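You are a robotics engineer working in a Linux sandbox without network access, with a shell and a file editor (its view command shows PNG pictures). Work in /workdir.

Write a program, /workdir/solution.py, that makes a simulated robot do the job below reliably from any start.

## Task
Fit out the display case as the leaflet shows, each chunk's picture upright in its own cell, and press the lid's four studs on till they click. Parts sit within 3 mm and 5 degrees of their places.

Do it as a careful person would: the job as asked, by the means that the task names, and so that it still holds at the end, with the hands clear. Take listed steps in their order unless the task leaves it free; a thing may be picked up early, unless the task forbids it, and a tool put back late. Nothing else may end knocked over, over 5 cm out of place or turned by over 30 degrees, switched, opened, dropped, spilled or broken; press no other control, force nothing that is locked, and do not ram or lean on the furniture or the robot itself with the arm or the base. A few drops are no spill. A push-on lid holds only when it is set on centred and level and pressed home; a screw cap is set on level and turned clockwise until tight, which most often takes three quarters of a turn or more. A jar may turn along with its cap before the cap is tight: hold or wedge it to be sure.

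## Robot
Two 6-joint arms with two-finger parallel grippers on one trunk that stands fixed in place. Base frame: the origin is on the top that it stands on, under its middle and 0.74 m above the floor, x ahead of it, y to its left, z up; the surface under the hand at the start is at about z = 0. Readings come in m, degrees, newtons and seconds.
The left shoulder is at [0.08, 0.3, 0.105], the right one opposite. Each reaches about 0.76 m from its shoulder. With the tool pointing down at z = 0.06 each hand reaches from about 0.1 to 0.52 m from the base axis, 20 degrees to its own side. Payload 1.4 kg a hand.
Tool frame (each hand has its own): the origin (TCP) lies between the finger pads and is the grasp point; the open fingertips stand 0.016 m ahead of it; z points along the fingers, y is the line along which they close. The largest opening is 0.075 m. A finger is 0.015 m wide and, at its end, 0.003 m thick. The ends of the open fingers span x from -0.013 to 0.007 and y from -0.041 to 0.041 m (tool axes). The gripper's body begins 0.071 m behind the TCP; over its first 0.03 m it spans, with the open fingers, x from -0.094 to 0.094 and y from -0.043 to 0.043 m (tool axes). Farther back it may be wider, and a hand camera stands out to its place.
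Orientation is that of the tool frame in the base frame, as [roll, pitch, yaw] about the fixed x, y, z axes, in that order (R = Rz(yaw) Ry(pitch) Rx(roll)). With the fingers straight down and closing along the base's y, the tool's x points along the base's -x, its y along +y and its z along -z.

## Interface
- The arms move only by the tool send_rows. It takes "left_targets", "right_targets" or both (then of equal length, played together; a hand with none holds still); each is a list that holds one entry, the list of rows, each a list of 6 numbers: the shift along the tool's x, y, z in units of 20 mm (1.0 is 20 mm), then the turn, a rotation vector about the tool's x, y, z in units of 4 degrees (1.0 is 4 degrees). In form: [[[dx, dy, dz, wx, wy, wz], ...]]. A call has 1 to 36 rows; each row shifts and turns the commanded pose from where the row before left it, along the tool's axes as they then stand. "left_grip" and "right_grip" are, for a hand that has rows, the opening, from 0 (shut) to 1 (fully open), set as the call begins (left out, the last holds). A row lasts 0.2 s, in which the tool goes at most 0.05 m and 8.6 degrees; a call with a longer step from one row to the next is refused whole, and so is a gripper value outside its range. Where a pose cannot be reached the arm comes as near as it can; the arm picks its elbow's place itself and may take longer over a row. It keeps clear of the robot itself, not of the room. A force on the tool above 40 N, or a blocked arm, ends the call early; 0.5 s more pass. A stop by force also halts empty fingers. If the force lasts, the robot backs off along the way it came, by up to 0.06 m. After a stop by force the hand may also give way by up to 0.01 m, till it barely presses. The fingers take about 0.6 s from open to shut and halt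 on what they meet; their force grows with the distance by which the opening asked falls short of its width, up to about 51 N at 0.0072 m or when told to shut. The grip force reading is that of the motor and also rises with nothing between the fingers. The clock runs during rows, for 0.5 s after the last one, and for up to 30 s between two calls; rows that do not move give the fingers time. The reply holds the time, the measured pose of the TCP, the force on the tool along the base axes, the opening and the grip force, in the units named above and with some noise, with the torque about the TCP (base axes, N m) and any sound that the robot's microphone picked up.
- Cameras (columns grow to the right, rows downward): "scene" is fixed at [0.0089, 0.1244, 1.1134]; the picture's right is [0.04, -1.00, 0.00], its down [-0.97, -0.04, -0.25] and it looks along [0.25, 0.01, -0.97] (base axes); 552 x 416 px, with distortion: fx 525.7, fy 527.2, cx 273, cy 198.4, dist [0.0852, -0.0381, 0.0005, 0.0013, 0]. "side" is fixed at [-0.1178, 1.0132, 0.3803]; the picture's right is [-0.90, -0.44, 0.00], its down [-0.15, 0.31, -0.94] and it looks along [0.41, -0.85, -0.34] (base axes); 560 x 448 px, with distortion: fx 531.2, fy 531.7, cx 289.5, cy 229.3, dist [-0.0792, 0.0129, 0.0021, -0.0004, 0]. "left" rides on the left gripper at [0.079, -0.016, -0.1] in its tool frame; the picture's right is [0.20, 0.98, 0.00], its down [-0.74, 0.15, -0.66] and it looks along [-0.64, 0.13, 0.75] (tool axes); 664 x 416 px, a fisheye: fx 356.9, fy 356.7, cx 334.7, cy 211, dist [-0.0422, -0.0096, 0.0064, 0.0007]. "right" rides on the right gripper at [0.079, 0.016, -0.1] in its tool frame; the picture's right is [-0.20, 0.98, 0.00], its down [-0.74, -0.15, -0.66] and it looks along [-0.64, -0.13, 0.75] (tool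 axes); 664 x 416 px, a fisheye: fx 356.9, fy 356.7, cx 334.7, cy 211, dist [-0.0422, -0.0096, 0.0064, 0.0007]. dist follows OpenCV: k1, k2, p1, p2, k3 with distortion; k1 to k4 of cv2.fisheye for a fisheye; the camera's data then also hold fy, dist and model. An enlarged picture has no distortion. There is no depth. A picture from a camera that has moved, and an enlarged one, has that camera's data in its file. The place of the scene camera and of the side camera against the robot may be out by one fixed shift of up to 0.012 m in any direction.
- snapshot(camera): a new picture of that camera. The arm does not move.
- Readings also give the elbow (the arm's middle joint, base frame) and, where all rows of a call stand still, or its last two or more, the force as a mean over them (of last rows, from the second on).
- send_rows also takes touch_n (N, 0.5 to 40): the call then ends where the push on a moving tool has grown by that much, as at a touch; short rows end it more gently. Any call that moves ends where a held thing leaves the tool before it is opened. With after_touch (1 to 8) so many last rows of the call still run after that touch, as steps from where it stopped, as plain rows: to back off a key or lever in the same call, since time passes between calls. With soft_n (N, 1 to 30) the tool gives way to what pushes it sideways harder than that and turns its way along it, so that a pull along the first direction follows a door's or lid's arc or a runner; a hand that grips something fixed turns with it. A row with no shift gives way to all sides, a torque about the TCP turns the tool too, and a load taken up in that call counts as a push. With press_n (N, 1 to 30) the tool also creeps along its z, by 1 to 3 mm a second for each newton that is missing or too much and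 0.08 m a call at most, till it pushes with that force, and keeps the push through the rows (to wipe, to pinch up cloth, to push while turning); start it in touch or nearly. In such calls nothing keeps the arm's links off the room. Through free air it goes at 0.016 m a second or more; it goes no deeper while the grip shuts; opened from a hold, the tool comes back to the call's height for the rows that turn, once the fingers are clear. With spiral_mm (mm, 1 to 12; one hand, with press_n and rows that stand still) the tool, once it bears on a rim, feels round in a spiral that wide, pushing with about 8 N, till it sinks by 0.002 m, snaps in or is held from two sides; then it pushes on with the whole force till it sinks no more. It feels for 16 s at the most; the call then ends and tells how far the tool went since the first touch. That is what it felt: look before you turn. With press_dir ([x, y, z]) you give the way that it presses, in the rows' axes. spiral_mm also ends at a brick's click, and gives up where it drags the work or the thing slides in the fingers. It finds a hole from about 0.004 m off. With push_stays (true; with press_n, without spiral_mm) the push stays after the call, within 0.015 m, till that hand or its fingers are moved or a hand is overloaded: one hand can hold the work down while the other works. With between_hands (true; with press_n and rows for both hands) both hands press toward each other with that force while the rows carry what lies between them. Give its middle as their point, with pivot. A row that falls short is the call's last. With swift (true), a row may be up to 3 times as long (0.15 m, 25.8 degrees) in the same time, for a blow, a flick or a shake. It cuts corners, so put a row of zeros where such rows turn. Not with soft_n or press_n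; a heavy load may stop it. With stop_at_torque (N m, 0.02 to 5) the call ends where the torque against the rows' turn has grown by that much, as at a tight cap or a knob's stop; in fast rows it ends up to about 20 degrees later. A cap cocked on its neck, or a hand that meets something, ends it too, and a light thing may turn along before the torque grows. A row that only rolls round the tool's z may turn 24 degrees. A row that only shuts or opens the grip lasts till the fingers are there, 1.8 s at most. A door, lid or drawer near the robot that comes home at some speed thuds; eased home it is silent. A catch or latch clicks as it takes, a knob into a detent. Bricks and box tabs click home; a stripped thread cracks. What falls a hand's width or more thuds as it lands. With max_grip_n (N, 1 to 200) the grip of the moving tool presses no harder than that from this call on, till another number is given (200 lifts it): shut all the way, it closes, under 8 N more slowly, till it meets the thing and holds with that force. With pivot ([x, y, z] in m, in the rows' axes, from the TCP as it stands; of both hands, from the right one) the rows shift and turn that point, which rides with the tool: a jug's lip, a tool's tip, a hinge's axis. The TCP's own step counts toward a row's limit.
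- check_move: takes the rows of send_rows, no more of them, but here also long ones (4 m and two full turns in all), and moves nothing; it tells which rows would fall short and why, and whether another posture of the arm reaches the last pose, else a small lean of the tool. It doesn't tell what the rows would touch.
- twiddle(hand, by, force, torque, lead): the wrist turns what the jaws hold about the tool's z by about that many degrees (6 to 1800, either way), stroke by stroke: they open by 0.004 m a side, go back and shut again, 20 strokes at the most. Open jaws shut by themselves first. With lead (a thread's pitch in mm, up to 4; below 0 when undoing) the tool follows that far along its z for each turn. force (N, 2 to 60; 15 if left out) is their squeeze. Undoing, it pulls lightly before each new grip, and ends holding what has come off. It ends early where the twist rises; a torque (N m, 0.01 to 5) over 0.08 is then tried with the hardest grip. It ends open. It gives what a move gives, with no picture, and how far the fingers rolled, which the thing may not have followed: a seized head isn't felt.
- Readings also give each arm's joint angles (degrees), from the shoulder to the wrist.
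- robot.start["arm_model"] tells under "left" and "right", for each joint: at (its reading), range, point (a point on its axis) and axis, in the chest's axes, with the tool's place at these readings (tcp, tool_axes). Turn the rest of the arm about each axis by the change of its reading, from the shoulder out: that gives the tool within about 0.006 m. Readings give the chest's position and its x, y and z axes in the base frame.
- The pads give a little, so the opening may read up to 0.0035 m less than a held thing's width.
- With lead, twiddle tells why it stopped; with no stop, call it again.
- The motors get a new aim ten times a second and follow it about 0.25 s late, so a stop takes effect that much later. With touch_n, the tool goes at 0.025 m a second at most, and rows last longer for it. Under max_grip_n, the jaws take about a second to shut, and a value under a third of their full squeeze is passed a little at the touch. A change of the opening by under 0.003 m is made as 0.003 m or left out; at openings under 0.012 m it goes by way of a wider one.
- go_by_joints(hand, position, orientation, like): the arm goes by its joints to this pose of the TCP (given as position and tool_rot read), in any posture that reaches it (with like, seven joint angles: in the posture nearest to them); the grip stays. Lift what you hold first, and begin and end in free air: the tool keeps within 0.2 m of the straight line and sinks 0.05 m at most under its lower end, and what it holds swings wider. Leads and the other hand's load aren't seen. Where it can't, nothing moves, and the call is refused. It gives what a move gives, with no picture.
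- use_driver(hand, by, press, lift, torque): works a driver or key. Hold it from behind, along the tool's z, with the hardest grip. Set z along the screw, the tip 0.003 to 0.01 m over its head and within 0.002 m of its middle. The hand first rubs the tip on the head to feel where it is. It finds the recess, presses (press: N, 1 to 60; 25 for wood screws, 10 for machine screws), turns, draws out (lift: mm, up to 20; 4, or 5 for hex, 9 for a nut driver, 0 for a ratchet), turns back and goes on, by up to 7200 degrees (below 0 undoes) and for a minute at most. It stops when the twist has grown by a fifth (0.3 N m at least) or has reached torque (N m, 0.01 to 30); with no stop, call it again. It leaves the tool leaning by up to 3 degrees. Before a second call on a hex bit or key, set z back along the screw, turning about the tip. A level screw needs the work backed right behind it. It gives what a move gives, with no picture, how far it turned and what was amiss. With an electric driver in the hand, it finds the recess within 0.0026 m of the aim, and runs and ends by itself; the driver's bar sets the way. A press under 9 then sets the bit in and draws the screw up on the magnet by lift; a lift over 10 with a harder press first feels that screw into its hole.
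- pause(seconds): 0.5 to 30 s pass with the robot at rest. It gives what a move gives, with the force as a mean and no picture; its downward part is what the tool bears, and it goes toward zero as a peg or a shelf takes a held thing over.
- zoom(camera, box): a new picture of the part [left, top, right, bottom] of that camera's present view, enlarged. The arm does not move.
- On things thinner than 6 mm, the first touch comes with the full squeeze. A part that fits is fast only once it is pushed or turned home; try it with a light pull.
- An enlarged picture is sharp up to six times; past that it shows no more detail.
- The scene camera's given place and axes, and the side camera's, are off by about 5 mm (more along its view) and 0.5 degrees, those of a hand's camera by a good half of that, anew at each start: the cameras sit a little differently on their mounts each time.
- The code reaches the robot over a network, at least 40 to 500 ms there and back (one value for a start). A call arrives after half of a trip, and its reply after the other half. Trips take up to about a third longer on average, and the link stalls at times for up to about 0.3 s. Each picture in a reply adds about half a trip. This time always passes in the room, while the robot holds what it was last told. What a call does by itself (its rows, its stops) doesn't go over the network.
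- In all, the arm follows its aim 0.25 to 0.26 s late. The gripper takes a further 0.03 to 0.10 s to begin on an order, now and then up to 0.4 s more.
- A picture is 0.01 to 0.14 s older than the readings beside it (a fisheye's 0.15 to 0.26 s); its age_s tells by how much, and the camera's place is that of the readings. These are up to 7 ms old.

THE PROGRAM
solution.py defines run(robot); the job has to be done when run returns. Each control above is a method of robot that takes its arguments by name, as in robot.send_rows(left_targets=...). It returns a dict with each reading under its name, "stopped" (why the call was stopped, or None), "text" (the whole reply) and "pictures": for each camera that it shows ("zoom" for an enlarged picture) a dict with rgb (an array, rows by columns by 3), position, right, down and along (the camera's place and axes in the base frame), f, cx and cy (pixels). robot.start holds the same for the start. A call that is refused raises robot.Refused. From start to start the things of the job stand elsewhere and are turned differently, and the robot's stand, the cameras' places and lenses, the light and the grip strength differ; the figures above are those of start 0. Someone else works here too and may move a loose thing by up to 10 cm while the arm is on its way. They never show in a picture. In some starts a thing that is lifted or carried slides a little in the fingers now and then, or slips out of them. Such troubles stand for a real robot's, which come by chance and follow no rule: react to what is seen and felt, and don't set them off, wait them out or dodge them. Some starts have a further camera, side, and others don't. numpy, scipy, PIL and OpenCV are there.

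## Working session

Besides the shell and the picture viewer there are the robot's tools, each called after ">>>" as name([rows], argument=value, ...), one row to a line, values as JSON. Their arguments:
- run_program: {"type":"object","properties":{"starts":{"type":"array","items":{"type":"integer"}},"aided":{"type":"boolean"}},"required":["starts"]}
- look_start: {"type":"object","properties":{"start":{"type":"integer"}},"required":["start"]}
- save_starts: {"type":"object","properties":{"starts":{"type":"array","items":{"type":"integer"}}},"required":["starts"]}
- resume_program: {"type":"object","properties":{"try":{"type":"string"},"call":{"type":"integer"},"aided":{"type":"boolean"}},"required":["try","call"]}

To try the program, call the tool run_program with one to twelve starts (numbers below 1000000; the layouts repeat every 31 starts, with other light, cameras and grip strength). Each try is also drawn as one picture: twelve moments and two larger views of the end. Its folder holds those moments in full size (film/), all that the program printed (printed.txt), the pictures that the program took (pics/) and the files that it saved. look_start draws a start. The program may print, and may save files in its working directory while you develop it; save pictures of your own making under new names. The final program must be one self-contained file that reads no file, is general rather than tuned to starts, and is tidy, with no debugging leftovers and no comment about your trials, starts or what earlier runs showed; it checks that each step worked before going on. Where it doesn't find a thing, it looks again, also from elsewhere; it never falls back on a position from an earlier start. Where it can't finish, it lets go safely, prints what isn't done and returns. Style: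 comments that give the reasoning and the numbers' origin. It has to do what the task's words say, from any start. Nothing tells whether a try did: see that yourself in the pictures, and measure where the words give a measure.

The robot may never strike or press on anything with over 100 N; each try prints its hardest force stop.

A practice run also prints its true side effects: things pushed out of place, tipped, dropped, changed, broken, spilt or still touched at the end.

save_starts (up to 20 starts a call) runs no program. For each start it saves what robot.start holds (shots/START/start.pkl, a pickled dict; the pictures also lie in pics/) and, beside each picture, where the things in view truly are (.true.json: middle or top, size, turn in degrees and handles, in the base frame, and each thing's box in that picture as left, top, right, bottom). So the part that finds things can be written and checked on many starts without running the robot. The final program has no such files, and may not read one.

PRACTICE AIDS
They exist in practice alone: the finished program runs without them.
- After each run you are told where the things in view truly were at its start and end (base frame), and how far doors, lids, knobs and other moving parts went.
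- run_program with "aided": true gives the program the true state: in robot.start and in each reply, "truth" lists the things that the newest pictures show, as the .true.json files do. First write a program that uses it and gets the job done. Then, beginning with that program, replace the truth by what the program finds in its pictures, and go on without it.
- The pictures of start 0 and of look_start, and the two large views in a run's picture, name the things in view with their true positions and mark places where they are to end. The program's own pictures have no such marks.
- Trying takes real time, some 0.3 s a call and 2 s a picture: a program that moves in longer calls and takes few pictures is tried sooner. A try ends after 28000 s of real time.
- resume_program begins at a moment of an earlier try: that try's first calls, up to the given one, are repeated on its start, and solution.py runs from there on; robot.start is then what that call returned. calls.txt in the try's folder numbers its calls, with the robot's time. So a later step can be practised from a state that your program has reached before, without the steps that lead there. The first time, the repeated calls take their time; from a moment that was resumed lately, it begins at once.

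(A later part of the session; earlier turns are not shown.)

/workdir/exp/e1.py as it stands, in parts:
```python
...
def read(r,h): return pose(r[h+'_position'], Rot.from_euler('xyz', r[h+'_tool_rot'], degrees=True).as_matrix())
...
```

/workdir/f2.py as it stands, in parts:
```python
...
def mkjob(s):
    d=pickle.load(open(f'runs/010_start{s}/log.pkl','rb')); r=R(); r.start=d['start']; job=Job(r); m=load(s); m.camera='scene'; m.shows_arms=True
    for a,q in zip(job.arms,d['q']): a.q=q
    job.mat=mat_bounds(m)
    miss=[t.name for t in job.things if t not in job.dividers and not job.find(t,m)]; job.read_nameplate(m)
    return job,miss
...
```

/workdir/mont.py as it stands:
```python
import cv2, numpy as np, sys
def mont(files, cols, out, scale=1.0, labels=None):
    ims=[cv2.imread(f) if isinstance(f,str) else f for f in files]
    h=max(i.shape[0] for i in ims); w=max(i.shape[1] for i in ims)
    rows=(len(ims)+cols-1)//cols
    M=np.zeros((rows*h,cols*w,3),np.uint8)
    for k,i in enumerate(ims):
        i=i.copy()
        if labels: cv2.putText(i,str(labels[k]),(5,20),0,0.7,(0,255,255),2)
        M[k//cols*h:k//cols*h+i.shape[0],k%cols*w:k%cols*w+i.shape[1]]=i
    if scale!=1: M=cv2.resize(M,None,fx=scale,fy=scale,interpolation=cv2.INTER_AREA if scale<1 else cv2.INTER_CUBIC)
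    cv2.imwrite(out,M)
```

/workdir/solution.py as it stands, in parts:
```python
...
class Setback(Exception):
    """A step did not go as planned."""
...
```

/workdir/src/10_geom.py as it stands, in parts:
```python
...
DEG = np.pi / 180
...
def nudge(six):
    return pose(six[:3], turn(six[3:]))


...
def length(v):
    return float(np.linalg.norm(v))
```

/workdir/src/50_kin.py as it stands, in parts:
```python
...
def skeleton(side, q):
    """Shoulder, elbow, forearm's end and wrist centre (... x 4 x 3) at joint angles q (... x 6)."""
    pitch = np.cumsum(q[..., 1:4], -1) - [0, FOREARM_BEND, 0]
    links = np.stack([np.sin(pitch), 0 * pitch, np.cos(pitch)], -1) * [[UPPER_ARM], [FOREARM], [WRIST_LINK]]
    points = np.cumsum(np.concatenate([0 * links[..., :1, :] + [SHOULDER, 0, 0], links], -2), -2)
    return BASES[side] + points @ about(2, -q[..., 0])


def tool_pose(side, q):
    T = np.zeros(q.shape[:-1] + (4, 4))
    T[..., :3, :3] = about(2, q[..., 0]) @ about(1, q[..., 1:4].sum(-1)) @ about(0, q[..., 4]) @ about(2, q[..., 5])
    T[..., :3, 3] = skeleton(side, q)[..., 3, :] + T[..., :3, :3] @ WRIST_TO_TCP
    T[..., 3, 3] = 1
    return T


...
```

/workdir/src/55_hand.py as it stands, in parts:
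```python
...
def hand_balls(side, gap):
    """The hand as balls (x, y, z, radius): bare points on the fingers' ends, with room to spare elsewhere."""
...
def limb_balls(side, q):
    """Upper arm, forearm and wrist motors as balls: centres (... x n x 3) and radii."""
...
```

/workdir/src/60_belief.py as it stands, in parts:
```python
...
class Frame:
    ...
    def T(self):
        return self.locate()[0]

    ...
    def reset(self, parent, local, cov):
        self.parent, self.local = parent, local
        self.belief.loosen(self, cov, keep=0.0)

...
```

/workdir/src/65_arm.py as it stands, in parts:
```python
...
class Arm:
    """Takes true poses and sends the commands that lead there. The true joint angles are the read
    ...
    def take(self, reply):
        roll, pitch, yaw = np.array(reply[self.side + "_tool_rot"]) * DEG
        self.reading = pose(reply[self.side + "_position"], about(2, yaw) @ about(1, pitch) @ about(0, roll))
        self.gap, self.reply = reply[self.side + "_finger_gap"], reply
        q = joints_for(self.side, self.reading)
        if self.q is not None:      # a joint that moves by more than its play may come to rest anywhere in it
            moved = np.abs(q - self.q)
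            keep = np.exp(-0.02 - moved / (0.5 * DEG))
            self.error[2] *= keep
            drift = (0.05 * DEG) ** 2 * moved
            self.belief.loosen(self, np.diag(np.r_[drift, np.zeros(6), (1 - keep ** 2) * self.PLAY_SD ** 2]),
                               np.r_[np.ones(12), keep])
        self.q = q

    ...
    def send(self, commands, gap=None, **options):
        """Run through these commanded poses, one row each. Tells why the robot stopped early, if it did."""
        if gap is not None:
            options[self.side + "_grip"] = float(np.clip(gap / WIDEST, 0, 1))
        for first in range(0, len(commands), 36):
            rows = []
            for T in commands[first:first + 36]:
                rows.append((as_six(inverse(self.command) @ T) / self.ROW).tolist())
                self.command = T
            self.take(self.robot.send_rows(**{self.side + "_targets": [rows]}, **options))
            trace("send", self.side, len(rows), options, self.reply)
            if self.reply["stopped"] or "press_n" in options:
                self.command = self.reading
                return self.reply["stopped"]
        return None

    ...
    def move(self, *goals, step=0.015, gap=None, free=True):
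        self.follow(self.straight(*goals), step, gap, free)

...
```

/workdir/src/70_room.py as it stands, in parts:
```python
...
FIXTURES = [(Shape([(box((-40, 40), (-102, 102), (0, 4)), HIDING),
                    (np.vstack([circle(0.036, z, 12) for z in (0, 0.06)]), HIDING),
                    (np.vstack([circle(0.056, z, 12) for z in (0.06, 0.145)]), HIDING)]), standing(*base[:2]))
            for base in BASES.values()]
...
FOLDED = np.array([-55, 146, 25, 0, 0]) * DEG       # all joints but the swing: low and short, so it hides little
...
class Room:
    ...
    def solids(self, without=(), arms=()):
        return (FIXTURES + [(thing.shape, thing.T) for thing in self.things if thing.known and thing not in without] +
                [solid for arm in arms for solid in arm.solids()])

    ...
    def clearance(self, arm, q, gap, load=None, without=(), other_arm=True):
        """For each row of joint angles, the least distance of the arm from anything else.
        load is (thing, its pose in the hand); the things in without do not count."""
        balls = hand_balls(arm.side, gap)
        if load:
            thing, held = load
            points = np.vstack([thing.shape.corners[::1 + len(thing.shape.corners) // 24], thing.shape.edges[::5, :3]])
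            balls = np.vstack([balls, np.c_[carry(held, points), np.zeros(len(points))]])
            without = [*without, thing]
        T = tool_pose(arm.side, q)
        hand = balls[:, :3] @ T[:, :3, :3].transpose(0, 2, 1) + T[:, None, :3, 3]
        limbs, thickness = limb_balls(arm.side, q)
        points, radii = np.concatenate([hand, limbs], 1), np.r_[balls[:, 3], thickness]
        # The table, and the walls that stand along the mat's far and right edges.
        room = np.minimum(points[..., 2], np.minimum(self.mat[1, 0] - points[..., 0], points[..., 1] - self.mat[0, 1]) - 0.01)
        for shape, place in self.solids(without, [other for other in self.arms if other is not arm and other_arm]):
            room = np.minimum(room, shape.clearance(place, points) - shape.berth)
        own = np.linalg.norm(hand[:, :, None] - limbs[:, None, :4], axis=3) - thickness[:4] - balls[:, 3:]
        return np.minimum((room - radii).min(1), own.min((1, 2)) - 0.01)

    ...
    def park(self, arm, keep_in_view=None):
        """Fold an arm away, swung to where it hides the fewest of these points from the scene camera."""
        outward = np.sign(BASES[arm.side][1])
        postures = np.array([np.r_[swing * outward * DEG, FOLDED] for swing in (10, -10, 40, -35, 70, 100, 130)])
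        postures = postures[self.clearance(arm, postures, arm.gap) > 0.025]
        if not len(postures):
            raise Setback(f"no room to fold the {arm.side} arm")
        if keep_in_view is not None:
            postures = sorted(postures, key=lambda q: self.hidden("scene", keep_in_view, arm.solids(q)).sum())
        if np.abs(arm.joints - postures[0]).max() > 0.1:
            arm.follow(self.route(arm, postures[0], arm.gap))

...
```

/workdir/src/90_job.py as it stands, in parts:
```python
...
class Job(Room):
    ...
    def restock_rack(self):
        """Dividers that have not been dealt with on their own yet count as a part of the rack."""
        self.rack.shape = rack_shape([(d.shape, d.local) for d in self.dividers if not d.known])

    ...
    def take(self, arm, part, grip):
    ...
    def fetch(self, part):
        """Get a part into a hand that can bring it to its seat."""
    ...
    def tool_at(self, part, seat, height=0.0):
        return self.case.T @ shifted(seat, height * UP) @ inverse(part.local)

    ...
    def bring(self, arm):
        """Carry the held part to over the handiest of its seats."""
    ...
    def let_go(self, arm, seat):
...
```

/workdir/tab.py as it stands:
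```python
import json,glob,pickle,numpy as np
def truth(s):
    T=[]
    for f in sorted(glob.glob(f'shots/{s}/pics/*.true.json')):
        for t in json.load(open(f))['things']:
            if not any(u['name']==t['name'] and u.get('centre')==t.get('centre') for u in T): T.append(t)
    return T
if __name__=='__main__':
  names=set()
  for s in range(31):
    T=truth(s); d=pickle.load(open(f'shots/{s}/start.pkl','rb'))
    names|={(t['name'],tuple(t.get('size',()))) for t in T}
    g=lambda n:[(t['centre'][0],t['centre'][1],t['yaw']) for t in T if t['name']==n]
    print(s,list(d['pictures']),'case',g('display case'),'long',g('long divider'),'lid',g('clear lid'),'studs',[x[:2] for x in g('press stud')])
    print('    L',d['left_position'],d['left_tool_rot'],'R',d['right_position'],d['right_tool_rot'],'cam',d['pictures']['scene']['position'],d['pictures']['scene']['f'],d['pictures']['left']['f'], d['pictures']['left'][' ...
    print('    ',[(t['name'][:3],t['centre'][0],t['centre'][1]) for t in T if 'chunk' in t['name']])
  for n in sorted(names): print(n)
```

```bash
cd /workdir && cat src/90_job.py exp/trace.py exp/e3.py f2.py dev.py
```

```text
# ---------------------------------------------------------------- the job

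class Job(Room):
    def __init__(self, robot):
        super().__init__(robot)
        belief = self.belief
        self.dividers = [LongDivider(belief, "long divider", LONG_DIVIDER, pose(FLOOR * UP))]
        self.dividers += [ShortDivider(belief, f"short divider {k + 1}", SHORT_DIVIDER,
                                       standing(x * CELL_PITCH, 0, np.pi / 2, FLOOR)) for k, x in enumerate((0, -1, 1))]
        self.chunks = [ChunkPart(belief, f"{colour} chunk", Chunk(colour),
                                 standing((k % 4 - 1.5) * CELL_PITCH, (0.5 - k // 4) * ROW_PITCH, 0, FLOOR))
                       for k, colour in enumerate(CHUNKS)]
        self.lid = LidPart(belief, "lid", LID, pose(RIM * UP))
        self.studs = [Stud(belief, f"stud {k + 1}", STUD, pose(pin + LID_THICKNESS * UP)) for k, pin in enumerate(PINS)]
        self.parts = self.dividers + self.chunks + [self.lid] + self.studs      # in the leaflet's order
        self.case, self.leaflet = Case(belief, "case", CASE), Leaflet(belief, "leaflet", LEAFLET)
        self.rack = Rack(belief, "rack", None)
        for divider, seat in zip(self.dividers, RACK_SEATS):
            divider.reset(self.rack, seat, spread([1.0 * MM, 0.3 * MM, 0.3 * MM], [1.0 * DEG, 0.1 * DEG, 0.2 * DEG]))
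        self.restock_rack()
        self.things = [self.case, self.leaflet, self.rack] + self.parts
        self.front_known = False

    def restock_rack(self):
        """Dividers that have not been dealt with on their own yet count as a part of the rack."""
        self.rack.shape = rack_shape([(d.shape, d.local) for d in self.dividers if not d.known])

    # ---- finding things

    def survey(self):
        for arm in self.arms:
            self.calibrate_camera(arm)
        picture = self.overview()
        self.search([thing for thing in self.things if thing not in self.dividers], picture)
        if self.case.known:
            self.read_nameplate(picture)

    def search(self, wanted, picture, area=TABLE):
        """Find these things in a picture and, as long as any is missing, through the hands' cameras."""
        unseen = from_above(picture, 0, 0.04, np.clip(area, *self.mat))[0].reshape(-1, 3)
        for _ in range(10):
            wanted = [thing for thing in wanted if not self.find(thing, picture, area)]
            if not wanted or not len(unseen):
                break
            picture, shown = self.look_from_elsewhere(unseen)
            if picture is None:
                break
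            unseen = unseen[~shown]
        return not wanted

    def read_nameplate(self, picture):
        """Settle which long side is the front, if either shows well: the brass plate is yellower than the wood beside it."""
        picture.T, eye = self.cameras[picture.camera].T, (inverse(self.case.T) @ picture.T)[:3, 3]
        side = np.sign(eye[1])
        x = np.r_[np.arange(-38, 39, 2), np.arange(55, 94, 2), np.arange(-93, -54, 2)]
        points = carry(self.case.T, box(x, [72 * side], (14, 17, 20)))
        uv = picture.pixel(points)
        shows = picture.inside(uv) & ~self.hidden(picture.camera, points, self.solids([self.case], self.arms))
        plate = np.repeat(np.abs(x) < 45, 3)
        if unit(eye - [0, 0.072 * side, 0])[1] * side < 0.3 or min(shows[plate].mean(), shows[~plate].mean()) < 0.3:
            return
        blue = tint(picture.sample(uv))[:, 1]
        yellower = np.median(blue[shows & ~plate]) - np.median(blue[shows & plate])
        trace("nameplate", picture.camera, side, yellower)
        self.front_known = yellower > 0.25 or abs(yellower) < 0.08
        if self.front_known and (yellower > 0.25) == (side > 0):
            self.case.local = self.case.local @ HALF_TURN
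            self.belief.loosen(self.case, np.zeros((6, 6)), [-1, -1, 1, -1, -1, 1])

    def find_front(self):
        points = box(range(-75, 76, 15), (-72, 72), (17,))
        for _ in range(4):
            if self.front_known:
                return
            picture, shown = self.look_from_elsewhere(carry(self.case.T, points), np.outer(np.sign(points[:, 1]), self.case.T[:3, 1]))
            if picture is None:
                break
            if self.track(self.case, [picture]):
                self.read_nameplate(picture)
                points = points[~shown]
            else:
                self.find_again(self.case)
        if not self.front_known:
            raise Setback("the nameplate was not seen")

    def track(self, thing, pictures):
        """Measure a thing where it is expected, or else a good way around there."""
        return any(self.measure(thing, pictures, spread(size * np.array([1, 1, 0]) * MM, [0, 0, size * MM / thing.shape.radius]))
                   for size in (0.3, 8))

    def find_again(self, thing):
        """Look for a thing that is not where it was: nearby first, then all over the table."""
        near = thing.T[:2, 3] + np.array([[-1], [1]]) * (0.15 + thing.reach)
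        corners = block(near[:, 0], near[:, 1], (0, 0.04))
        for arm in self.arms:
            if not arm.load:
                self.park(arm, block(np.linspace(*near[:, 0], 9), np.linspace(*near[:, 1], 9), (0,)))
        if not self.search([thing], self.close_up("scene", corners), near) and not self.search([thing], self.sharp_scene()):
            raise Setback(f"the {thing.name} was not found")

    def views(self, arm, thing, close):
        """The hand camera's whole view and, if asked for, one enlarged to the thing."""
        pictures = [self.picture(arm.side)]
        return pictures + [self.close_up(arm.side, carry(thing.T, thing.shape.corners))] if close else pictures

    def sight(self, arm, thing, pictures):
        """Measure a thing on the table from the hand. If it has been moved, find it and have the step planned anew."""
        expected = thing.T
        if not self.track(thing, pictures):
            near = thing.T[:2, 3] + np.array([[-1], [1]]) * (0.15 + thing.reach)
            if not self.find(thing, pictures[0], near):
                self.find_again(thing)
                raise Setback(f"the {thing.name} was not where it had been")
        if length(apart(expected, thing.T)[:3]) > 0.025:
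            raise Setback(f"the {thing.name} was not where it had been")

    # ---- choosing hand and grip

    def rate(self, part, arm, at, rise, gap):
        """For each grip, the cost of holding the part with it at this pose and of getting there from above."""
        T = at @ part.grips
        cost = strain(arm.side, T) + strain(arm.side, over(T, rise)) + strain(arm.side, T + pose(rise * UP) - np.eye(4)) / 9
        able = np.flatnonzero(np.isfinite(cost))
        for poses, least, plenty in ((T, 0.3 * MM, 3 * MM), (over(T, rise), 3 * MM, 0.02)) if len(able) else ():
            room = self.clearance(arm, joints_for(arm.side, poses[able]), gap, without=[part], other_arm=False)
            cost[able] += np.where(room > least, 2 * np.maximum(1 - room / plenty, 0) ** 2, np.inf)
        return cost

    def rise_of(self, part):
        return part.depth if part.parent is self.case else 0.02 if part.shape.radius > 0.05 else 0.004

    def plan(self, part):
        """The hand and grip to take a part with, and the spot on the table to bring it to first if no
        grip serves both where it lies and at its seat: from there it is taken anew, by either hand."""
        taking = np.array([self.rate(part, arm, part.T, self.rise_of(part), self.opening_for(part)) for arm in self.arms])
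        seating = np.array([self.seat_costs(part, arm) for arm in self.arms])
        direct = taking + seating + 1.5 * part.costs
        k, g = np.unravel_index(direct.argmin(), direct.shape)
        best = direct.min(), self.arms[k], part.grips[g], None
        detour = 2.5
        if best[0] > detour and np.isfinite(taking.min() + seating.min()):
            first, second = taking + part.costs, seating + 1.5 * part.costs
            spots, crowding = self.free_spots(part)
            reach = np.full((len(spots),) + taking.shape, np.inf)
            for k, arm in enumerate(self.arms):
                useful = (first[k] < first.min() + 1.0) | (second[k] < second.min() + 1.0)
                reach[:, k, useful] = strain(arm.side, spots[:, None] @ part.grips[useful])
            rough = (reach + first).min((1, 2)) + (reach + second).min((1, 2)) + crowding
            for count, s in enumerate(np.argsort(rough)[:150]):
                if rough[s] + detour >= best[0] or (count > 8 and best[0] < rough[s] + detour + 0.5):
                    break
                there = np.array([self.rate(part, arm, spots[s], 0.02, part.opening) for arm in self.arms])
                k, g = np.unravel_index((there + first).argmin(), first.shape)
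                cost = (there + first).min() + (there + second).min() + crowding[s] + detour
                if cost < best[0]:
                    best = cost, self.arms[k], part.grips[g], spots[s]
        trace("plan", part.name, "at", part.T[:3, 3], "cost %.2f direct %.2f" % (best[0], direct.min()), best[1].side, "tilt %.0f" % (180 - lean_of(best[2]) / DEG), None if best[3] is None else best[3][:2, 3])
        if not np.isfinite(best[0]):
            raise Setback(f"no hand can bring the {part.name} to its seat")
        return best[1:]

    def opening_for(self, part):
        return part.width[1] + 1 * MM if part.parent is self.case else part.opening

    def seat_costs(self, part, arm):
        gap = part.width[1] + 1 * MM
        if part in self.studs:      # round, so of a grip only the tilt matters here
            costs = self.rate(part, arm, self.case.T @ part.seat, part.depth, gap).reshape(len(part.seats), -1)
            return np.tile(costs.min(0), len(costs))
        return np.min([self.rate(part, arm, self.case.T @ seat, part.depth, gap) for seat in part.seats], 0)

    def free_spots(self, part):
        """Poses on the mat where a part could be put down, and a cost for being near other things or far off."""
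        turns = range(0, 360, 30) if part not in self.studs else range(0, 360, 45)
        spots = np.array([standing(x, y, yaw * DEG) for x in np.arange(0.12, 0.5, 0.035)
                          for y in np.arange(-0.49, 0.6, 0.035) for yaw in turns])
        way = np.linalg.norm(spots[:, None, :2, 3] - [part.T[:2, 3], self.case.T[:2, 3]], axis=2)
        outline = np.vstack([part.shape.corners[::1 + len(part.shape.corners) // 16], part.shape.edges[::6, :3]])
        outline = np.vstack([outline * [share, share, 1] for share in np.arange(1, 0, -0.035 / part.shape.radius)])
        points = outline @ spots[:, :3, :3].transpose(0, 2, 1) + spots[:, None, :3, 3]
        room = np.minimum(points[..., :2] - self.mat[0], self.mat[1] - points[..., :2]).min((1, 2))
        for shape, T in self.solids([part]):
            near = (room > 0.02) & (np.linalg.norm(spots[:, :3, 3] - carry(T, shape.middle), axis=1) < shape.radius + part.shape.radius + 0.05)
            room[near] = np.minimum(room[near], shape.clearance(T, points[near]).min(1))
        free = room > 0.02
        return spots[free], (np.maximum(1 - room / 0.05, 0) + 0.5 * way.sum(1))[free]

    # ---- taking and putting down

    def take(self, arm, part, grip):
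        rise, opening = self.rise_of(part), self.opening_for(part)
        self.travel(arm, joints_for(arm.side, over(part.T @ grip, rise)), opening)
        self.sight_part(arm, part)
        # A second look with the fingertips just above the part leaves only a short way to go blind.
        T = part.T @ grip
        clear = part.shape.high[2] + 8 * MM - (grip[2, 3] - 0.016)
        near = shifted(T, min(rise, clear) * UP + max(clear - rise, 0) * T[:3, 2] / T[2, 2])
        arm.move(near)
        self.sight_part(arm, part)
        T = part.T @ grip
        arm.move(shifted(T, min(rise, clear) * UP), T, step=0.008)
        if length(apart(arm.T, T)[:3]) > 1.2 * MM:
            arm.move(T)
        trace("at grasp", apart(arm.T, T) / U_)
        arm.grip(0)
        if not part.width[0] - 2 * MM < arm.gap < part.width[1] + 2 * MM:
            arm.grip(opening)
            arm.move(near, over(T, rise))
            part.loosen([5 * MM, 5 * MM, 0], [0, 0, 0.1])
            raise Setback(f"the fingers missed the {part.name}")
        part.ride_on(arm)
        part.settle_in(inverse(grip))
        arm.load, part.fitted = part, False
        arm.move(shifted(arm.T, rise * UP), over(arm.T, rise), step=0.012)
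        self.see_load(arm, [self.picture(arm.side)])

    def sight_part(self, arm, part):
        pictures = [self.picture(arm.side)]
        if part.parent is self.belief:
            self.sight(arm, part, pictures)
        else:
            self.sight(arm, part.parent, pictures)
            if not self.track(part, pictures):
                raise Setback(f"the {part.name} was not where it had been")

    def see_load(self, arm, pictures):
        """Measure how the part lies in the hand, where it may have slid."""
        part = arm.load
        if arm.gap > part.width[0] - 2 * MM:
            for size in 1, 8:
                slide = adjoint(inverse(part.local))
                slack = spread(np.array([0.5 * size, 0.1, 0.5 * size]) * MM, np.array([0.1, 0.6 * size, 0.1]) * DEG)
                if self.measure(part, pictures, slide @ slack @ slide.T):
                    trace("in hand", part.name, as_six(part.local) / U_)
                    return
        raise Setback(f"the {part.name} is not in the hand as it was")

    def put_down(self, arm, spot):
        part = arm.load
        self.travel(arm, joints_for(arm.side, over(spot @ inverse(part.local), 0.02)))
        self.see_load(arm, [self.picture(arm.side)])
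        T = spot @ inverse(part.local)
        arm.move(shifted(T, 0.02 * UP), T, step=0.012, free=False)
        arm.grip(part.opening)
        arm.load = None
        part.stand(part.T, 2 * MM, 2 * MM / part.shape.radius)
        arm.move(shifted(T, 0.02 * UP), over(T, 0.02))

    def fetch(self, part):
        """Get a part into a hand that can bring it to its seat."""
        for _ in range(4):
            arm, grip, spot = self.plan(part)
            self.take(arm, part, grip)
            if spot is None:
                return arm
            self.put_down(arm, spot)
        raise Setback(f"no grip on the {part.name} served")

    # ---- fitting

    def tool_at(self, part, seat, height=0.0):
        return self.case.T @ shifted(seat, height * UP) @ inverse(part.local)

    def off_seat(self, part, seat):
        """How far each corner of a part is from its place (n x 3, in the case's axes)."""
        return carry(inverse(self.case.T) @ part.T, part.shape.corners) - carry(seat, part.shape.corners)

    def see_both(self, arm):
        pictures = [self.picture(arm.side)]
        self.sight(arm, self.case, pictures)
        self.see_load(arm, pictures)

    def line_up(self, arm, seat, height, tolerance):
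        """Hold the part that high over its seat, looking and correcting until it is within the tolerance."""
        part = arm.load
        for attempt in range(6):
            arm.settle(self.tool_at(part, seat, height))
            self.see_both(arm)
            off = self.off_seat(part, seat)
            trace("line up", as_six(inverse(seat) @ inverse(self.case.T) @ part.T) / U_, np.abs(off[:, :2]).max() / MM)
            if np.abs(off[:, :2]).max() < tolerance * (1 + attempt / 4):
                return
        raise Setback(f"the {part.name} could not be lined up")

    def bring(self, arm):
        """Carry the held part to over the handiest of its seats."""
        part, costs = arm.load, []
        for seat in part.seats:
            T = np.array([self.tool_at(part, seat), over(self.tool_at(part, seat), part.depth)])
            q = joints_for(arm.side, T)
            if ((q > LOWEST) & (q < HIGHEST)).all():
                room = self.clearance(arm, q, arm.gap + 4 * MM, without=[part], other_arm=False)
                costs.append(np.minimum(strain(arm.side, T), 2).sum() + (np.maximum(1 - room / [3 * MM, 0.02], 0) ** 2).sum() * 2)
            else:
                costs.append(np.inf)
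        if min(costs) > 10:
            raise Setback(f"the {part.name} cannot be fitted as it is held")
        seat = part.seats[np.argmin(costs)]
        self.travel(arm, joints_for(arm.side, over(self.tool_at(part, seat), part.depth)))
        self.see_both(arm)
        return seat

    def press(self, arm, commands, force, **options):
        down = arm.T[:3, :3].T @ -UP
        return arm.send(commands, press_n=force, press_dir=down.tolist(), **options)

    def wiggle_in(self, arm, seat, size, force):
        """Press lightly while the part's ends rub to and fro, ever wider, so that each finds its slot."""
        part, commands = arm.load, []
        held = arm.command @ part.local
        for k in range(30):
            sway = size * min((k + 4) / 18, 1, (30 - k) / 6)
            one, other, lengthwise = sway * np.sin(np.array([1.57, 1.1, 0.7]) * (k + 1))
            change = standing(0.5 * lengthwise, (one + other) / 2, (one - other) / (2 * part.shape.high[0]))
            commands.append(held @ change @ inverse(part.local))
        self.press(arm, commands + [arm.command] * 3, force)
        self.case.loosen([MM, MM, 0], [0, 0, 0.4 * DEG])

    def let_go(self, arm, seat):
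        part = arm.load
        arm.grip(arm.gap + 7 * MM)
        arm.load = None
        part.ride_on(self.case)
        part.loosen(MM, MM / part.shape.radius)
        arm.move(shifted(arm.T, part.depth * UP), over(arm.T, part.depth), step=0.012)


import pickle, time, os
np.set_printoptions(precision=2, suppress=True, linewidth=250)
U_=np.r_[[MM]*3,[DEG]*3]
_st={'n':0,'t0':time.time(),'calls':0,'pics':[]}
def log(*a):
    with open('log.txt','a') as f: print('%4d %3d'%(time.time()-_st['t0'],_st['calls']),*a,file=f)
def trace(kind,*a):
    if kind=='send':
        side,n,opt,r=a; _st['calls']+=1; _st['truth']=r.get('truth',_st.get('truth'))
        extra=[l for l in r['text'].split('\n') if not l.startswith(('left_','right_','clock','chest','left joints','right joints'))]
        log('  send',side[0],n,{k:(round(v,2) if isinstance(v,float) else v) for k,v in opt.items() if k!='press_dir'},np.array(r[side+'_position'])/MM,'F',r.get(side+'_mean force',r[side+'_contact_force']),'gap',r[side+'_finger_gap'],r['stopped'] or '',*extra)
    elif kind=='picture':
        _st['calls']+=1; a[0].n=_st['calls']
    elif kind=='fit':
        thing,pics,guess,fit,others=a; _st['n']+=1
        log('  fit#%d'%_st['n'],thing.name,pics[0].camera,len(pics),'share %.2f n %d'%(fit.share,fit.count),'d',as_six(inverse(guess)@fit.T)/U_,'sd',np.sqrt(np.diag(fit.cov))/U_)
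        ims=[]
        for pic in pics:
            im=np.ascontiguousarray((255*(np.clip(pic.rgb[...,::-1],0,255)/255)**0.75).astype('uint8'))
            for T,col in ((guess,(0,0,255)),(fit.T,(0,255,255))):
                if isinstance(thing.shape,Chunk): X=np.vstack([circle(.0135,.019,30),line((-.007,-.0106,.019),(.007,-.0106,.019),2*MM)[:,:3]])
                else: X=thing.shape.outline(pic,T,others)[0] if T is fit.T else thing.shape.corners
                for uv in pic.project(carry(T,X)): cv2.circle(im,tuple(np.int32(np.clip(uv,-1e4,1e4)*16)),9,col,-1,cv2.LINE_AA,4)
            if pic.width>700:
                c=np.clip(pic.project(fit.T[:3,3]).astype(int)-[300,220],0,[pic.width-600,pic.height-440]); im=im[c[1]:c[1]+440,c[0]:c[0]+600]
            ims.append(cv2.imencode('.jpg',im,[1,88])[1])
        with open('fits.pkl','ab') as f: pickle.dump((_st['n'],thing.name,ims,[getattr(p,'n',0) for p in pics],guess,fit.T),f)
    else: log(kind,*a)
def tr(name): return [(t['centre'],t['yaw'],t['tilt']) for t in _st['truth'] if t['name'].startswith(name)]
def run(robot):
    job=Job(robot); job.survey(); log('mat',job.mat.ravel())
    for t in job.things: log(t.name,t.known,t.T[:3,3]/MM,round(yaw_of(t.T)/DEG,1))
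    job.find_front(); log('case yaw',yaw_of(job.case.T)/DEG)
    for part in job.dividers[:2]:
        part.known=True; job.restock_rack()
        arm=job.fetch(part); seat=job.bring(arm)
        job.line_up(arm,seat,.033,.7*MM)
        job.close_up(arm.side,carry(arm.T,box((0,60),(-15,15),(0,20))))
        arm.move(job.tool_at(part,seat,.029),free=False)
        for k in range(3):
            job.wiggle_in(arm,seat,(1.5+k)*MM,5); job.see_both(arm)
            log('after',as_six(inverse(seat)@inverse(job.case.T)@part.T)/U_,tr(part.name[:5]),tr('disp'))
            if job.off_seat(part,seat)[:,2].max()<.002: break
        job.let_go(arm,seat); p=[job.picture(arm.side)]; job.track(job.case,p); job.track(part,p); log('left',as_six(inverse(seat)@part.local)/U_)
from f1 import *
import dev
class R: pass
FL=[]
def tr(kind,*a):
    if kind=='fit': FL.append('%s %.2f/%d'%(a[0].name[:3],a[3].share,a[3].count) if 'chunk' not in a[0].name else '%s %.2f'%(a[0].name[:3],a[3].share))
    elif kind=='nameplate': FL.append('NP %.2f'%a[2])
dev.trace=tr
def mkjob(s):
    d=pickle.load(open(f'runs/010_start{s}/log.pkl','rb')); r=R(); r.start=d['start']; job=Job(r); m=load(s); m.camera='scene'; m.shows_arms=True
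    for a,q in zip(job.arms,d['q']): a.q=q
    job.mat=mat_bounds(m)
    miss=[t.name for t in job.things if t not in job.dividers and not job.find(t,m)]; job.read_nameplate(m)
    return job,miss
if __name__=='__main__':
  for s in map(int,sys.argv[1:]):
    t0=time.time(); FL.clear(); job,miss=mkjob(s)
    print(s,'%.0fs'%(time.time()-t0),'miss',miss,'leaf',job.leaflet.T[:2,3].round(2),job.mat.ravel().round(2),' '.join(FL))
import glob,pickle,sys,json,time
import numpy as np
np.set_printoptions(precision=4, suppress=True, linewidth=200)
def trace(*a): pass
for _f in sorted(glob.glob('/workdir/src/*.py')): exec(compile(open(_f).read(),_f,'exec'))
from mont import mont
U=np.r_[[MM]*3,[DEG]*3]
def draw(pic,shape,T,others=(),z=2,im=None,col=None):
    if im is None: im=cv2.resize((255*(pic.rgb[...,::-1]/255)**0.75).astype('uint8'),None,fx=z,fy=z,interpolation=cv2.INTER_CUBIC)
    if isinstance(shape,Chunk): X=np.vstack([circle(.0135,.019,40),line((-.007,-.0106,.019),(.007,-.0106,.019),MM)[:,:3]]); st=np.ones((len(X),1))
    else: X,n,st=shape.outline(pic,T,others)
    for uv,s in zip(pic.project(carry(T,X)),st):
        cv2.circle(im,tuple(np.int32(((uv+.5)*z-.5)*16)),12,col or ((0,255,255) if s.any() else (255,255,0)),-1,cv2.LINE_AA,4)
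    return im
```

```bash
cd /workdir && cat f1.py; cat > g1.py <<'E'
from f2 import *
job,miss=mkjob(0)
arm=job.arms[0]
q=np.array([np.r_[10*DEG,FOLDED]])
print(tool_pose('left',q)[0], skeleton('left',q))
balls=hand_balls(arm.side,.075); T=tool_pose(arm.side,q)
hand=balls[:,:3]@T[:,:3,:3].transpose(0,2,1)+T[:,None,:3,3]
limbs,th=limb_balls(arm.side,q)
print(limbs,th)
pts,rad=np.concatenate([hand,limbs],1),np.r_[balls[:,3],th]
for sh,pl in FIXTURES:
    c=sh.clearance(pl,pts)-rad; print(c.min(),c.argmin(),len(rad))
own=np.linalg.norm(hand[:,:,None]-limbs[:,None,:4],axis=3)-th[:4]-balls[:,3:]
print(own.min())
E
python g1.py
```

```text
from dev import *
from tab import truth
def load(s):
    m=Picture.__new__(Picture); m.__dict__=pickle.load(open(f'v/mos{s}.pkl','rb')); return m
def err(T,t,mod=360): return '%.0f/%.0f'%(length(T[:2,3]-t['centre'][:2])/MM,(yaw_of(T)/DEG-t['yaw']+mod/2)%mod-mod/2)
if __name__=='__main__':
 for s in (0,2,4,6,12,16,19,20,22,24,25,29):
    m=load(s); T=truth(s); g=lambda n:[t for t in T if t['name'].startswith(n)]; t0=time.time()
    c=sweep(m,case_stencil,RIM,.19,.005,np.arange(0,180,4)*DEG); r=sweep(m,rack_stencil,.0325,.22,.004,np.arange(0,360,5)*DEG); l=sweep(m,leaflet_stencil,0,.25,.005,np.arange(-30,31,2)*DEG)
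    b=sweep(m,brass_stencil,.009,.024,.002); rank=lambda L,t,tol=.03:([k for k,x in enumerate(L) if length(x[:2,3]-t['centre'][:2])<tol]+[None])[0]
    ch=[rank(sweep(m,chunk_stencil(CHUNKS[n][0]),.019,.027,.003),g(n)[0],.04) for n in CHUNKS if g(n)]
    k=rank(b,g('clear')[0],.06); y=None
    if k is not None:
        kn=m.on_level(m.pixel(b[k][:3,3]+UP*.009),.0135); y,sc=lid_yaw(m,kn*[1,1,0]); y=err(standing(*kn[:2],y),g('clear')[0],180)+' %.2f'%sc
    print(s,'case',err(c[0],g('disp')[0],180),'rack',[err(x,g('long')[0]) for x in r[:2]],'leaf',l[0][:2,3].round(2),round(yaw_of(l[0])/DEG),'brass',len(b),[rank(b,t) for t in g('press')],k,'lid',y,ch,mat_bounds(m).ravel().round(2),'%.0fs'%(time.time()-t0))
[[-0.4317 -0.1736  0.8851  0.3022]
 [-0.0761  0.9848  0.1561  0.3427]
 [-0.8988  0.     -0.4384  0.1669]
 [ 0.      0.      0.      1.    ]] [[[ 0.0797  0.3035  0.105 ]
  [-0.1333  0.2659  0.2564]
  [ 0.109   0.3086  0.3121]
  [ 0.1745  0.3202  0.2797]]]
[[[-0.0055  0.2885  0.1656]
  [-0.0481  0.2809  0.1959]
  [-0.0907  0.2734  0.2261]
  [-0.1333  0.2659  0.2564]
  [-0.0606  0.2787  0.2731]
  [ 0.0242  0.2937  0.2926]
  [ 0.109   0.3086  0.3121]
  [ 0.2025  0.3251  0.3381]
  [ 0.137   0.3136  0.3705]]] [0.036 0.036 0.04  0.07  0.06  0.05  0.045 0.045 0.025]
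-0.015430328321329505 103 112
0.3939204789864867 106 112
0.14392047898648663 106 112
0.12403761985154806
```

View /workdir/start0/pics/000_side.png

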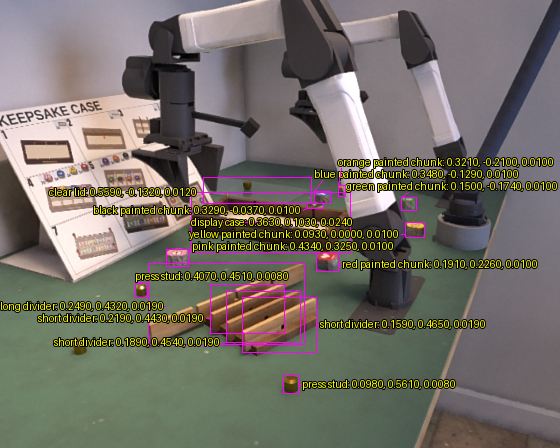

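```bash
cd /workdir && python - <<'E'
import re
p='src/70_room.py'; s=open(p).read()
s=s.replace("points, radii = np.concatenate([hand, limbs], 1), np.r_[balls[:, 3], thickness]","points, radii = np.concatenate([hand, limbs[:, 2:]], 1), np.r_[balls[:, 3], thickness[2:]]")
open(p,'w').write(s)
E
cat > fake.py <<'E'
# offline dry run: perfect robot, perception stubbed
from f2 import *
class Fake:
    def __init__(s,job):
        s.job=job; s.T={a.side:tool_pose(a.side,a.q) for a in job.arms}; s.gap={a.side:.075 for a in job.arms}; s.rows=0; s.calls=0
    def reply(s):
        r={'stopped':None,'text':''}
        for side,T in s.T.items():
            R=T[:3,:3]; r[side+'_position']=T[:3,3]; r[side+'_tool_rot']=np.degrees([np.arctan2(R[2,1],R[2,2]),-np.arcsin(R[2,0]),np.arctan2(R[1,0],R[0,0])]); r[side+'_finger_gap']=s.gap[side]; r[side+'_contact_force']=[0,0,0]
        return r
    def send_rows(s,**k):
        for side in s.T:
            if side+'_targets' in k:
                for row in k[side+'_targets'][0]:
                    v=np.array(row)*Arm.ROW; assert length(v[:3])<.05 and length(v[3:])<8.6*DEG,v
                    s.T[side]=s.T[side]@nudge(v); s.rows+=1
                if side+'_grip' in k:
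                    g=k[side+'_grip']*.075
                    if g==0:
                        p=min(s.job.parts,key=lambda p:length(p.T[:3,3]-s.T[side][:3,3])+(not p.known)); g=np.mean(p.width)
                    s.gap[side]=g
        s.calls+=1
        return s.reply()
def fakejob(job):
    fk=Fake(job); job.robot=fk
    for a in job.arms: a.robot=fk; a.take(fk.reply()); a.command=a.reading
    job.picture=lambda *a,**k:None; job.close_up=job.picture; job.measure=lambda *a,**k:True
    return fk
if __name__=='__main__':
  for s in map(int,sys.argv[1:]):
    job,miss=mkjob(s); fk=fakejob(job); print('start',s,miss)
    dev.trace=lambda k,*a: print('  ',*a) if k=='plan' else None
    for part in job.parts:
        if part in job.dividers: part.known=True; job.restock_rack()
        if not part.known: continue
        t0=time.time()
        try:
            arm=job.fetch(part); seat=job.bring(arm); arm.move(job.tool_at(part,seat)); job.let_go(arm,seat)
        except Setback as e:
            print('  SETBACK',e); part.reset(job.case,part.seat,np.eye(6)*1e-8)
            for a in job.arms: a.load=None
        print('     %.1fs rows %d'%(time.time()-t0,fk.rows))
E
python fake.py 0
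```

```text
start 0 ['red chunk', 'stud 4']
   long divider at [0.2473 0.3833 0.0041] cost 0.14 direct 0.14 left tilt 5 None
  SETBACK no room to fold the right arm
     0.1s rows 0
   short divider 1 at [0.2173 0.3942 0.0041] cost 0.03 direct 0.03 left tilt 0 None
  SETBACK no room to fold the right arm
     0.1s rows 0
   short divider 2 at [0.1872 0.4052 0.004 ] cost 0.00 direct 0.00 left tilt 0 None
  SETBACK no room to fold the right arm
     0.1s rows 0
   short divider 3 at [0.1572 0.4161 0.004 ] cost 3.09 direct inf left tilt 5 [0.26  0.245]
  SETBACK no room to fold the right arm
     0.4s rows 0
   yellow chunk at [ 0.1009 -0.0705  0.    ] cost 3.58 direct 3.58 right tilt 25 NoneTraceback (most recent call last):
  File "/workdir/fake.py", line 38, in <module>
    arm=job.fetch(part); seat=job.bring(arm); arm.move(job.tool_at(part,seat)); job.let_go(arm,seat)
  File "/workdir/src/90_job.py", line 253, in fetch
    self.take(arm, part, grip)
    ~~~~~~~~~^^^^^^^^^^^^^^^^^
  File "/workdir/src/90_job.py", line 204, in take
    trace("at grasp", apart(arm.T, T) / U_)
                                        ^^
NameError: name 'U_' is not defined. Did you mean: 'UP'?
```

```bash
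cd /workdir && sed -i 's/^U=np.r_/U=U_=np.r_/' dev.py && cat > g1.py <<'E'
from f2 import *
job,miss=mkjob(0)
print(job.mat,[a.q/DEG for a in job.arms])
arm=job.arms[1]
q=np.array([np.r_[-sw*DEG,FOLDED] for sw in (10, -10, 40, -35, 70, 100, 130)])
print(job.clearance(arm,q,.075))
balls=hand_balls(arm.side,.075); T=tool_pose(arm.side,q)
hand=balls[:,:3]@T[:,:3,:3].transpose(0,2,1)+T[:,None,:3,3]
limbs,th=limb_balls(arm.side,q)
pts,rad=np.concatenate([hand,limbs[:,2:]],1),np.r_[balls[:,3],th[2:]]
for sh,pl in job.solids((),job.arms[:1]):
    c=sh.clearance(pl,pts)-rad; print(c.min(1),c.argmin(1),len(rad))
E
python g1.py
```

```text
[[-0.044 -0.434]
 [ 0.748  0.774]] [array([110.5676, -19.6184, 112.1067,  61.2161,   0.7072,   0.4192]), array([ -5.0449, -20.3428, 112.1924,  61.35  ,   0.1347,  -0.1293])]
[ 0.017   0.0199 -0.0842 -0.0586 -0.1363 -0.1413 -0.1068]
[0.3939 0.391  0.3018 0.3035 0.2436 0.2347 0.2777] [104 100 104 100 104 104 104] 110
[0.0349 0.0377 0.0349 0.0378 0.0349 0.0349 0.0349] [0 0 0 0 0 0 0] 110
[0.1439 0.162  0.0518 0.1165 0.0136 0.0047 0.0642] [104  11 104  12 104 104 104] 110
[0.2103 0.18   0.1948 0.1061 0.1601 0.1387 0.1384] [106 102 106  61 104 103 103] 110
[0.2699 0.2257 0.3466 0.2378 0.3886 0.3717 0.2803] [102  59 108  56 108 104 104] 110
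[0.4617 0.3893 0.4318 0.3292 0.3485 0.3055 0.3143] [100 100 104 100 104 104 104] 110
[0.1671 0.153  0.1671 0.1142 0.1671 0.1671 0.1671] [103   0 103   0 103 103 103] 110
[0.1349 0.1248 0.1931 0.1231 0.207  0.1733 0.1672] [ 61   0 102   0 105 104 103] 110
[0.3853 0.3354 0.4614 0.3255 0.4839 0.3923 0.335 ] [  5 100 102  16 104 104 104] 110
[0.1007 0.1007 0.1007 0.1007 0.1239 0.1294 0.1294] [0 0 0 0 0 0 0] 110
[0.1544 0.1349 0.2079 0.1349 0.2371 0.1674 0.1672] [ 98  62  12  62 104 104 103] 110
[0.1008 0.1019 0.1299 0.1349 0.1843 0.1881 0.1672] [  0   0   0  62   0 104 103] 110
[0.1008 0.1008 0.1078 0.1008 0.1436 0.1521 0.1672] [  0   0   0   0   0   0 103] 110
[0.1308 0.1308 0.1504 0.1308 0.2187 0.2534 0.1634] [ 61  62  98  17   8 104 104] 110
[0.5921 0.5873 0.4999 0.5001 0.4412 0.4319 0.4744] [104 100 104 100 104 104 104] 110
[0.369  0.35   0.3179 0.2624 0.2427 0.1935 0.2365] [104 100 105 100 104 104 104] 110
[0.7485 0.7429 0.6562 0.6557 0.5973 0.5878 0.6301] [104 100 104 100 104 104 104] 110
[0.3409 0.338  0.2488 0.2504 0.1905 0.1817 0.2246] [104 100 104 100 104 104 104] 110
[0.4241 0.4817 0.3595 0.4626 0.336  0.3598 0.4247] [104 104 104 100 104 104 104] 110
```

```bash
cd /workdir && python - <<'E'
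p='src/70_room.py'; s=open(p).read()
s=s.replace("""for swing in (10, -10, 40, -35, 70, 100, 130)])
        postures = postures[self.clearance(arm, postures, arm.gap) > 0.025]
        if not len(postures):
            raise Setback(f"no room to fold the {arm.side} arm")
""","""for swing in (10, 0, -15, 40, -35, 70, 100, 130)])
        room = self.clearance(arm, postures, arm.gap)
        postures = postures[room >= min(0.025, room.max())]
""")
open(p,'w').write(s)
E
python fake.py 0; cat src/*.py exp/trace.py exp/e3.py > solution.py
```

```text
start 0 ['red chunk', 'stud 4']
   long divider at [0.2473 0.3833 0.0041] cost 0.14 direct 0.14 left tilt 5 None
     0.2s rows 86
   short divider 1 at [0.2173 0.3942 0.0041] cost 0.03 direct 0.03 left tilt 0 None
     0.2s rows 175
   short divider 2 at [0.1872 0.4052 0.004 ] cost 0.00 direct 0.00 left tilt 0 None
     0.2s rows 276
   short divider 3 at [0.1571 0.4161 0.004 ] cost 3.09 direct inf left tilt 5 [0.26  0.245]
   short divider 3 at [0.2601 0.245  0.    ] cost 0.31 direct 0.31 left tilt 10 None
     0.8s rows 438
   yellow chunk at [ 0.1009 -0.0705  0.    ] cost 3.61 direct 3.61 right tilt 25 None
     1.2s rows 570
   blue chunk at [ 0.3492 -0.1907 -0.0001] cost 3.77 direct inf right tilt 0 [ 0.19  -0.105]
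   blue chunk at [ 0.19   -0.1049  0.    ] cost 1.06 direct 1.06 left tilt 10 None
     1.6s rows 779
   pink chunk at [0.4266 0.2745 0.    ] cost 1.40 direct 1.40 left tilt 10 None
     0.2s rows 861
   green chunk at [ 0.1454 -0.2309 -0.    ] cost 4.38 direct inf right tilt 10 [ 0.225 -0.105]
   green chunk at [ 0.225  -0.1049  0.    ] cost 0.83 direct 0.83 right tilt 5 None
     1.1s rows 1072
   black chunk at [ 0.326  -0.0859 -0.    ] cost 1.06 direct 1.06 right tilt 10 None
     0.2s rows 1139
   orange chunk at [ 0.3243 -0.2618 -0.    ] cost 1.52 direct 1.52 right tilt 15 None
     0.2s rows 1216
   purple chunk at [ 0.226  -0.2091 -0.    ] cost 2.48 direct 2.48 left tilt 20 None
     0.3s rows 1319
   lid at [ 0.563  -0.1833 -0.    ] cost 1.24 direct 1.24 right tilt 20 None
     0.8s rows 1410
   stud 1 at [0.4007 0.4018 0.    ] cost 0.39 direct 0.39 left tilt 10 None
     0.4s rows 1505
   stud 2 at [0.3133 0.165  0.    ] cost 0.00 direct 0.00 left tilt 0 None
     0.6s rows 1576
   stud 3 at [ 0.3626  0.5573 -0.    ] cost 0.00 direct 0.00 left tilt 0 None
     0.6s rows 1689
```

```bash
cd /workdir && python -c "
from tab import truth
for t in truth(0): print(t['name'],t['centre'],t['yaw'])
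"; python fake.py 2 6 12 | grep -v rows
```

```text
display case [0.363, 0.103, 0.024] -176.0
long divider [0.249, 0.432, 0.019] -110.0
short divider [0.159, 0.465, 0.019] -110.0
short divider [0.189, 0.454, 0.019] -110.0
short divider [0.219, 0.443, 0.019] -110.0
red painted chunk [0.191, 0.226, 0.01] -88.0
yellow painted chunk [0.093, 0.0, 0.01] 175.0
blue painted chunk [0.348, -0.129, 0.01] 149.0
pink painted chunk [0.434, 0.325, 0.01] 30.0
green painted chunk [0.15, -0.174, 0.01] 97.0
black painted chunk [0.329, -0.037, 0.01] 19.0
orange painted chunk [0.321, -0.21, 0.01] -28.0
purple painted chunk [0.228, -0.159, 0.01] 4.0
clear lid [0.559, -0.132, 0.012] -2.0
press stud [0.098, 0.561, 0.008] 155.0
press stud [0.407, 0.451, 0.008] -112.0
start 2 ['red chunk', 'yellow chunk', 'blue chunk', 'pink chunk', 'stud 3', 'stud 4']
   long divider at [0.3601 0.16   0.0046] cost 2.84 direct 2.91 left tilt 0 [0.19 0.  ]
   long divider at [0.19 0.   0.  ] cost 0.02 direct 0.02 right tilt 0 None
   short divider 1 at [0.3297 0.1501 0.0046] cost 1.94 direct 1.94 right tilt 25 None
   short divider 2 at [0.2993 0.1403 0.0046] cost 1.13 direct 1.13 right tilt 15 None
   short divider 3 at [0.2688 0.1304 0.0046] cost 0.70 direct 0.70 right tilt 15 None
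   green chunk at [ 0.1395 -0.3321 -0.0001] cost inf direct inf left tilt 20 None
  SETBACK no hand can bring the green chunk to its seat
   black chunk at [ 0.4895 -0.3043 -0.    ] cost 1.30 direct 1.30 right tilt 10 None
   orange chunk at [ 0.5622 -0.5456 -0.0001] cost 5.58 direct inf right tilt 30 [ 0.33  -0.385]
   orange chunk at [ 0.3299 -0.385   0.    ] cost 0.79 direct 0.79 right tilt 0 None
   purple chunk at [ 0.4738 -0.638  -0.    ] cost 4.48 direct inf right tilt 20 [ 0.33  -0.385]
   purple chunk at [ 0.33  -0.385  0.   ] cost 0.83 direct 0.83 right tilt 5 None
   lid at [ 0.5526 -0.4328 -0.    ] cost 1.24 direct 1.24 right tilt 20 None
   stud 1 at [0.4697 0.1747 0.    ] cost 0.14 direct 0.14 left tilt 5 None
   stud 2 at [ 0.5344 -0.5601  0.    ] cost 1.55 direct 1.55 right tilt 20 None
start 6 ['red chunk', 'yellow chunk', 'pink chunk', 'orange chunk']
   long divider at [0.2417 0.5419 0.0045] cost 0.06 direct 0.06 left tilt 0 None
   short divider 1 at [0.2098 0.5395 0.0045] cost 0.00 direct 0.00 left tilt 0 None
   short divider 2 at [0.1779 0.5371 0.0045] cost 0.00 direct 0.00 left tilt 0 None
   short divider 3 at [0.146  0.5347 0.0045] cost 0.00 direct 0.00 left tilt 0 None
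   blue chunk at [ 0.2212 -0.0686  0.0001] cost 3.69 direct inf right tilt 0 [ 0.26 -0.07]
   blue chunk at [ 0.26 -0.07  0.  ] cost 1.06 direct 1.06 left tilt 10 None
   green chunk at [ 0.1775 -0.0873 -0.    ] cost 1.06 direct 1.06 right tilt 10 None
   black chunk at [ 0.2743 -0.188   0.    ] cost 1.77 direct 1.77 right tilt 15 None
   purple chunk at [ 0.0094  0.0648 -0.    ] cost inf direct inf left tilt 20 None
  SETBACK no hand can bring the purple chunk to its seat
   lid at [ 0.4793 -0.1994 -0.    ] cost 0.90 direct 0.90 right tilt 15 None
   stud 1 at [0.3964 0.4672 0.    ] cost 0.64 direct 0.64 left tilt 0 None
   stud 2 at [0.4208 0.5298 0.    ] cost 0.23 direct 0.23 left tilt 5 None
   stud 3 at [0.3085 0.4628 0.    ] cost 0.00 direct 0.00 left tilt 0 None
   stud 4 at [0.0057 0.3414 0.    ] cost inf direct inf left tilt 25 None
  SETBACK no hand can bring the stud 4 to its seat
start 12 ['stud 4']
   long divider at [0.218  0.3942 0.0045] cost 0.06 direct 0.06 left tilt 0 None
   short divider 1 at [0.1861 0.3969 0.0045] cost 0.00 direct 0.00 left tilt 0 None
   short divider 2 at [0.1542 0.3996 0.0045] cost 0.03 direct 0.03 left tilt 0 None
   short divider 3 at [0.1223 0.4023 0.0045] cost inf direct inf left tilt 10 None
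  SETBACK no hand can bring the short divider 3 to its seat
   red chunk at [0.1198 0.0802 0.    ] cost 1.79 direct 1.79 left tilt 15 None
   yellow chunk at [0.1246 0.1505 0.    ] cost 0.75 direct 0.75 left tilt 0 None
   blue chunk at [ 0.2979 -0.0386  0.    ] cost 0.92 direct 0.92 left tilt 5 None
   pink chunk at [0.1304 0.2523 0.    ] cost 5.46 direct inf left tilt 20 [0.19 0.21]
   pink chunk at [0.1901 0.2099 0.    ] cost 0.75 direct 0.75 left tilt 0 None
   green chunk at [ 0.2045 -0.1443 -0.    ] cost 2.24 direct 2.24 left tilt 20 None
   black chunk at [ 0.2984 -0.2094  0.    ] cost 3.77 direct 4.52 right tilt 0 [ 0.33  -0.035]
   black chunk at [ 0.33  -0.035  0.   ] cost 1.07 direct 1.07 left tilt 0 None
   orange chunk at [ 0.2296 -0.0117  0.    ] cost 0.75 direct 0.75 left tilt 0 None
   purple chunk at [ 0.1755 -0.0581 -0.    ] cost 0.83 direct 0.83 left tilt 5 None
   lid at [ 0.6129 -0.1416  0.    ] cost 3.81 direct 3.81 right tilt 35 None
   stud 1 at [0.4229 0.439  0.    ] cost 0.00 direct 0.00 left tilt 0 None
   stud 2 at [0.3368 0.4348 0.    ] cost 0.00 direct 0.00 left tilt 0 None
   stud 3 at [ 0.4358  0.6529 -0.    ] cost 1.24 direct 1.24 left tilt 20 None
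```

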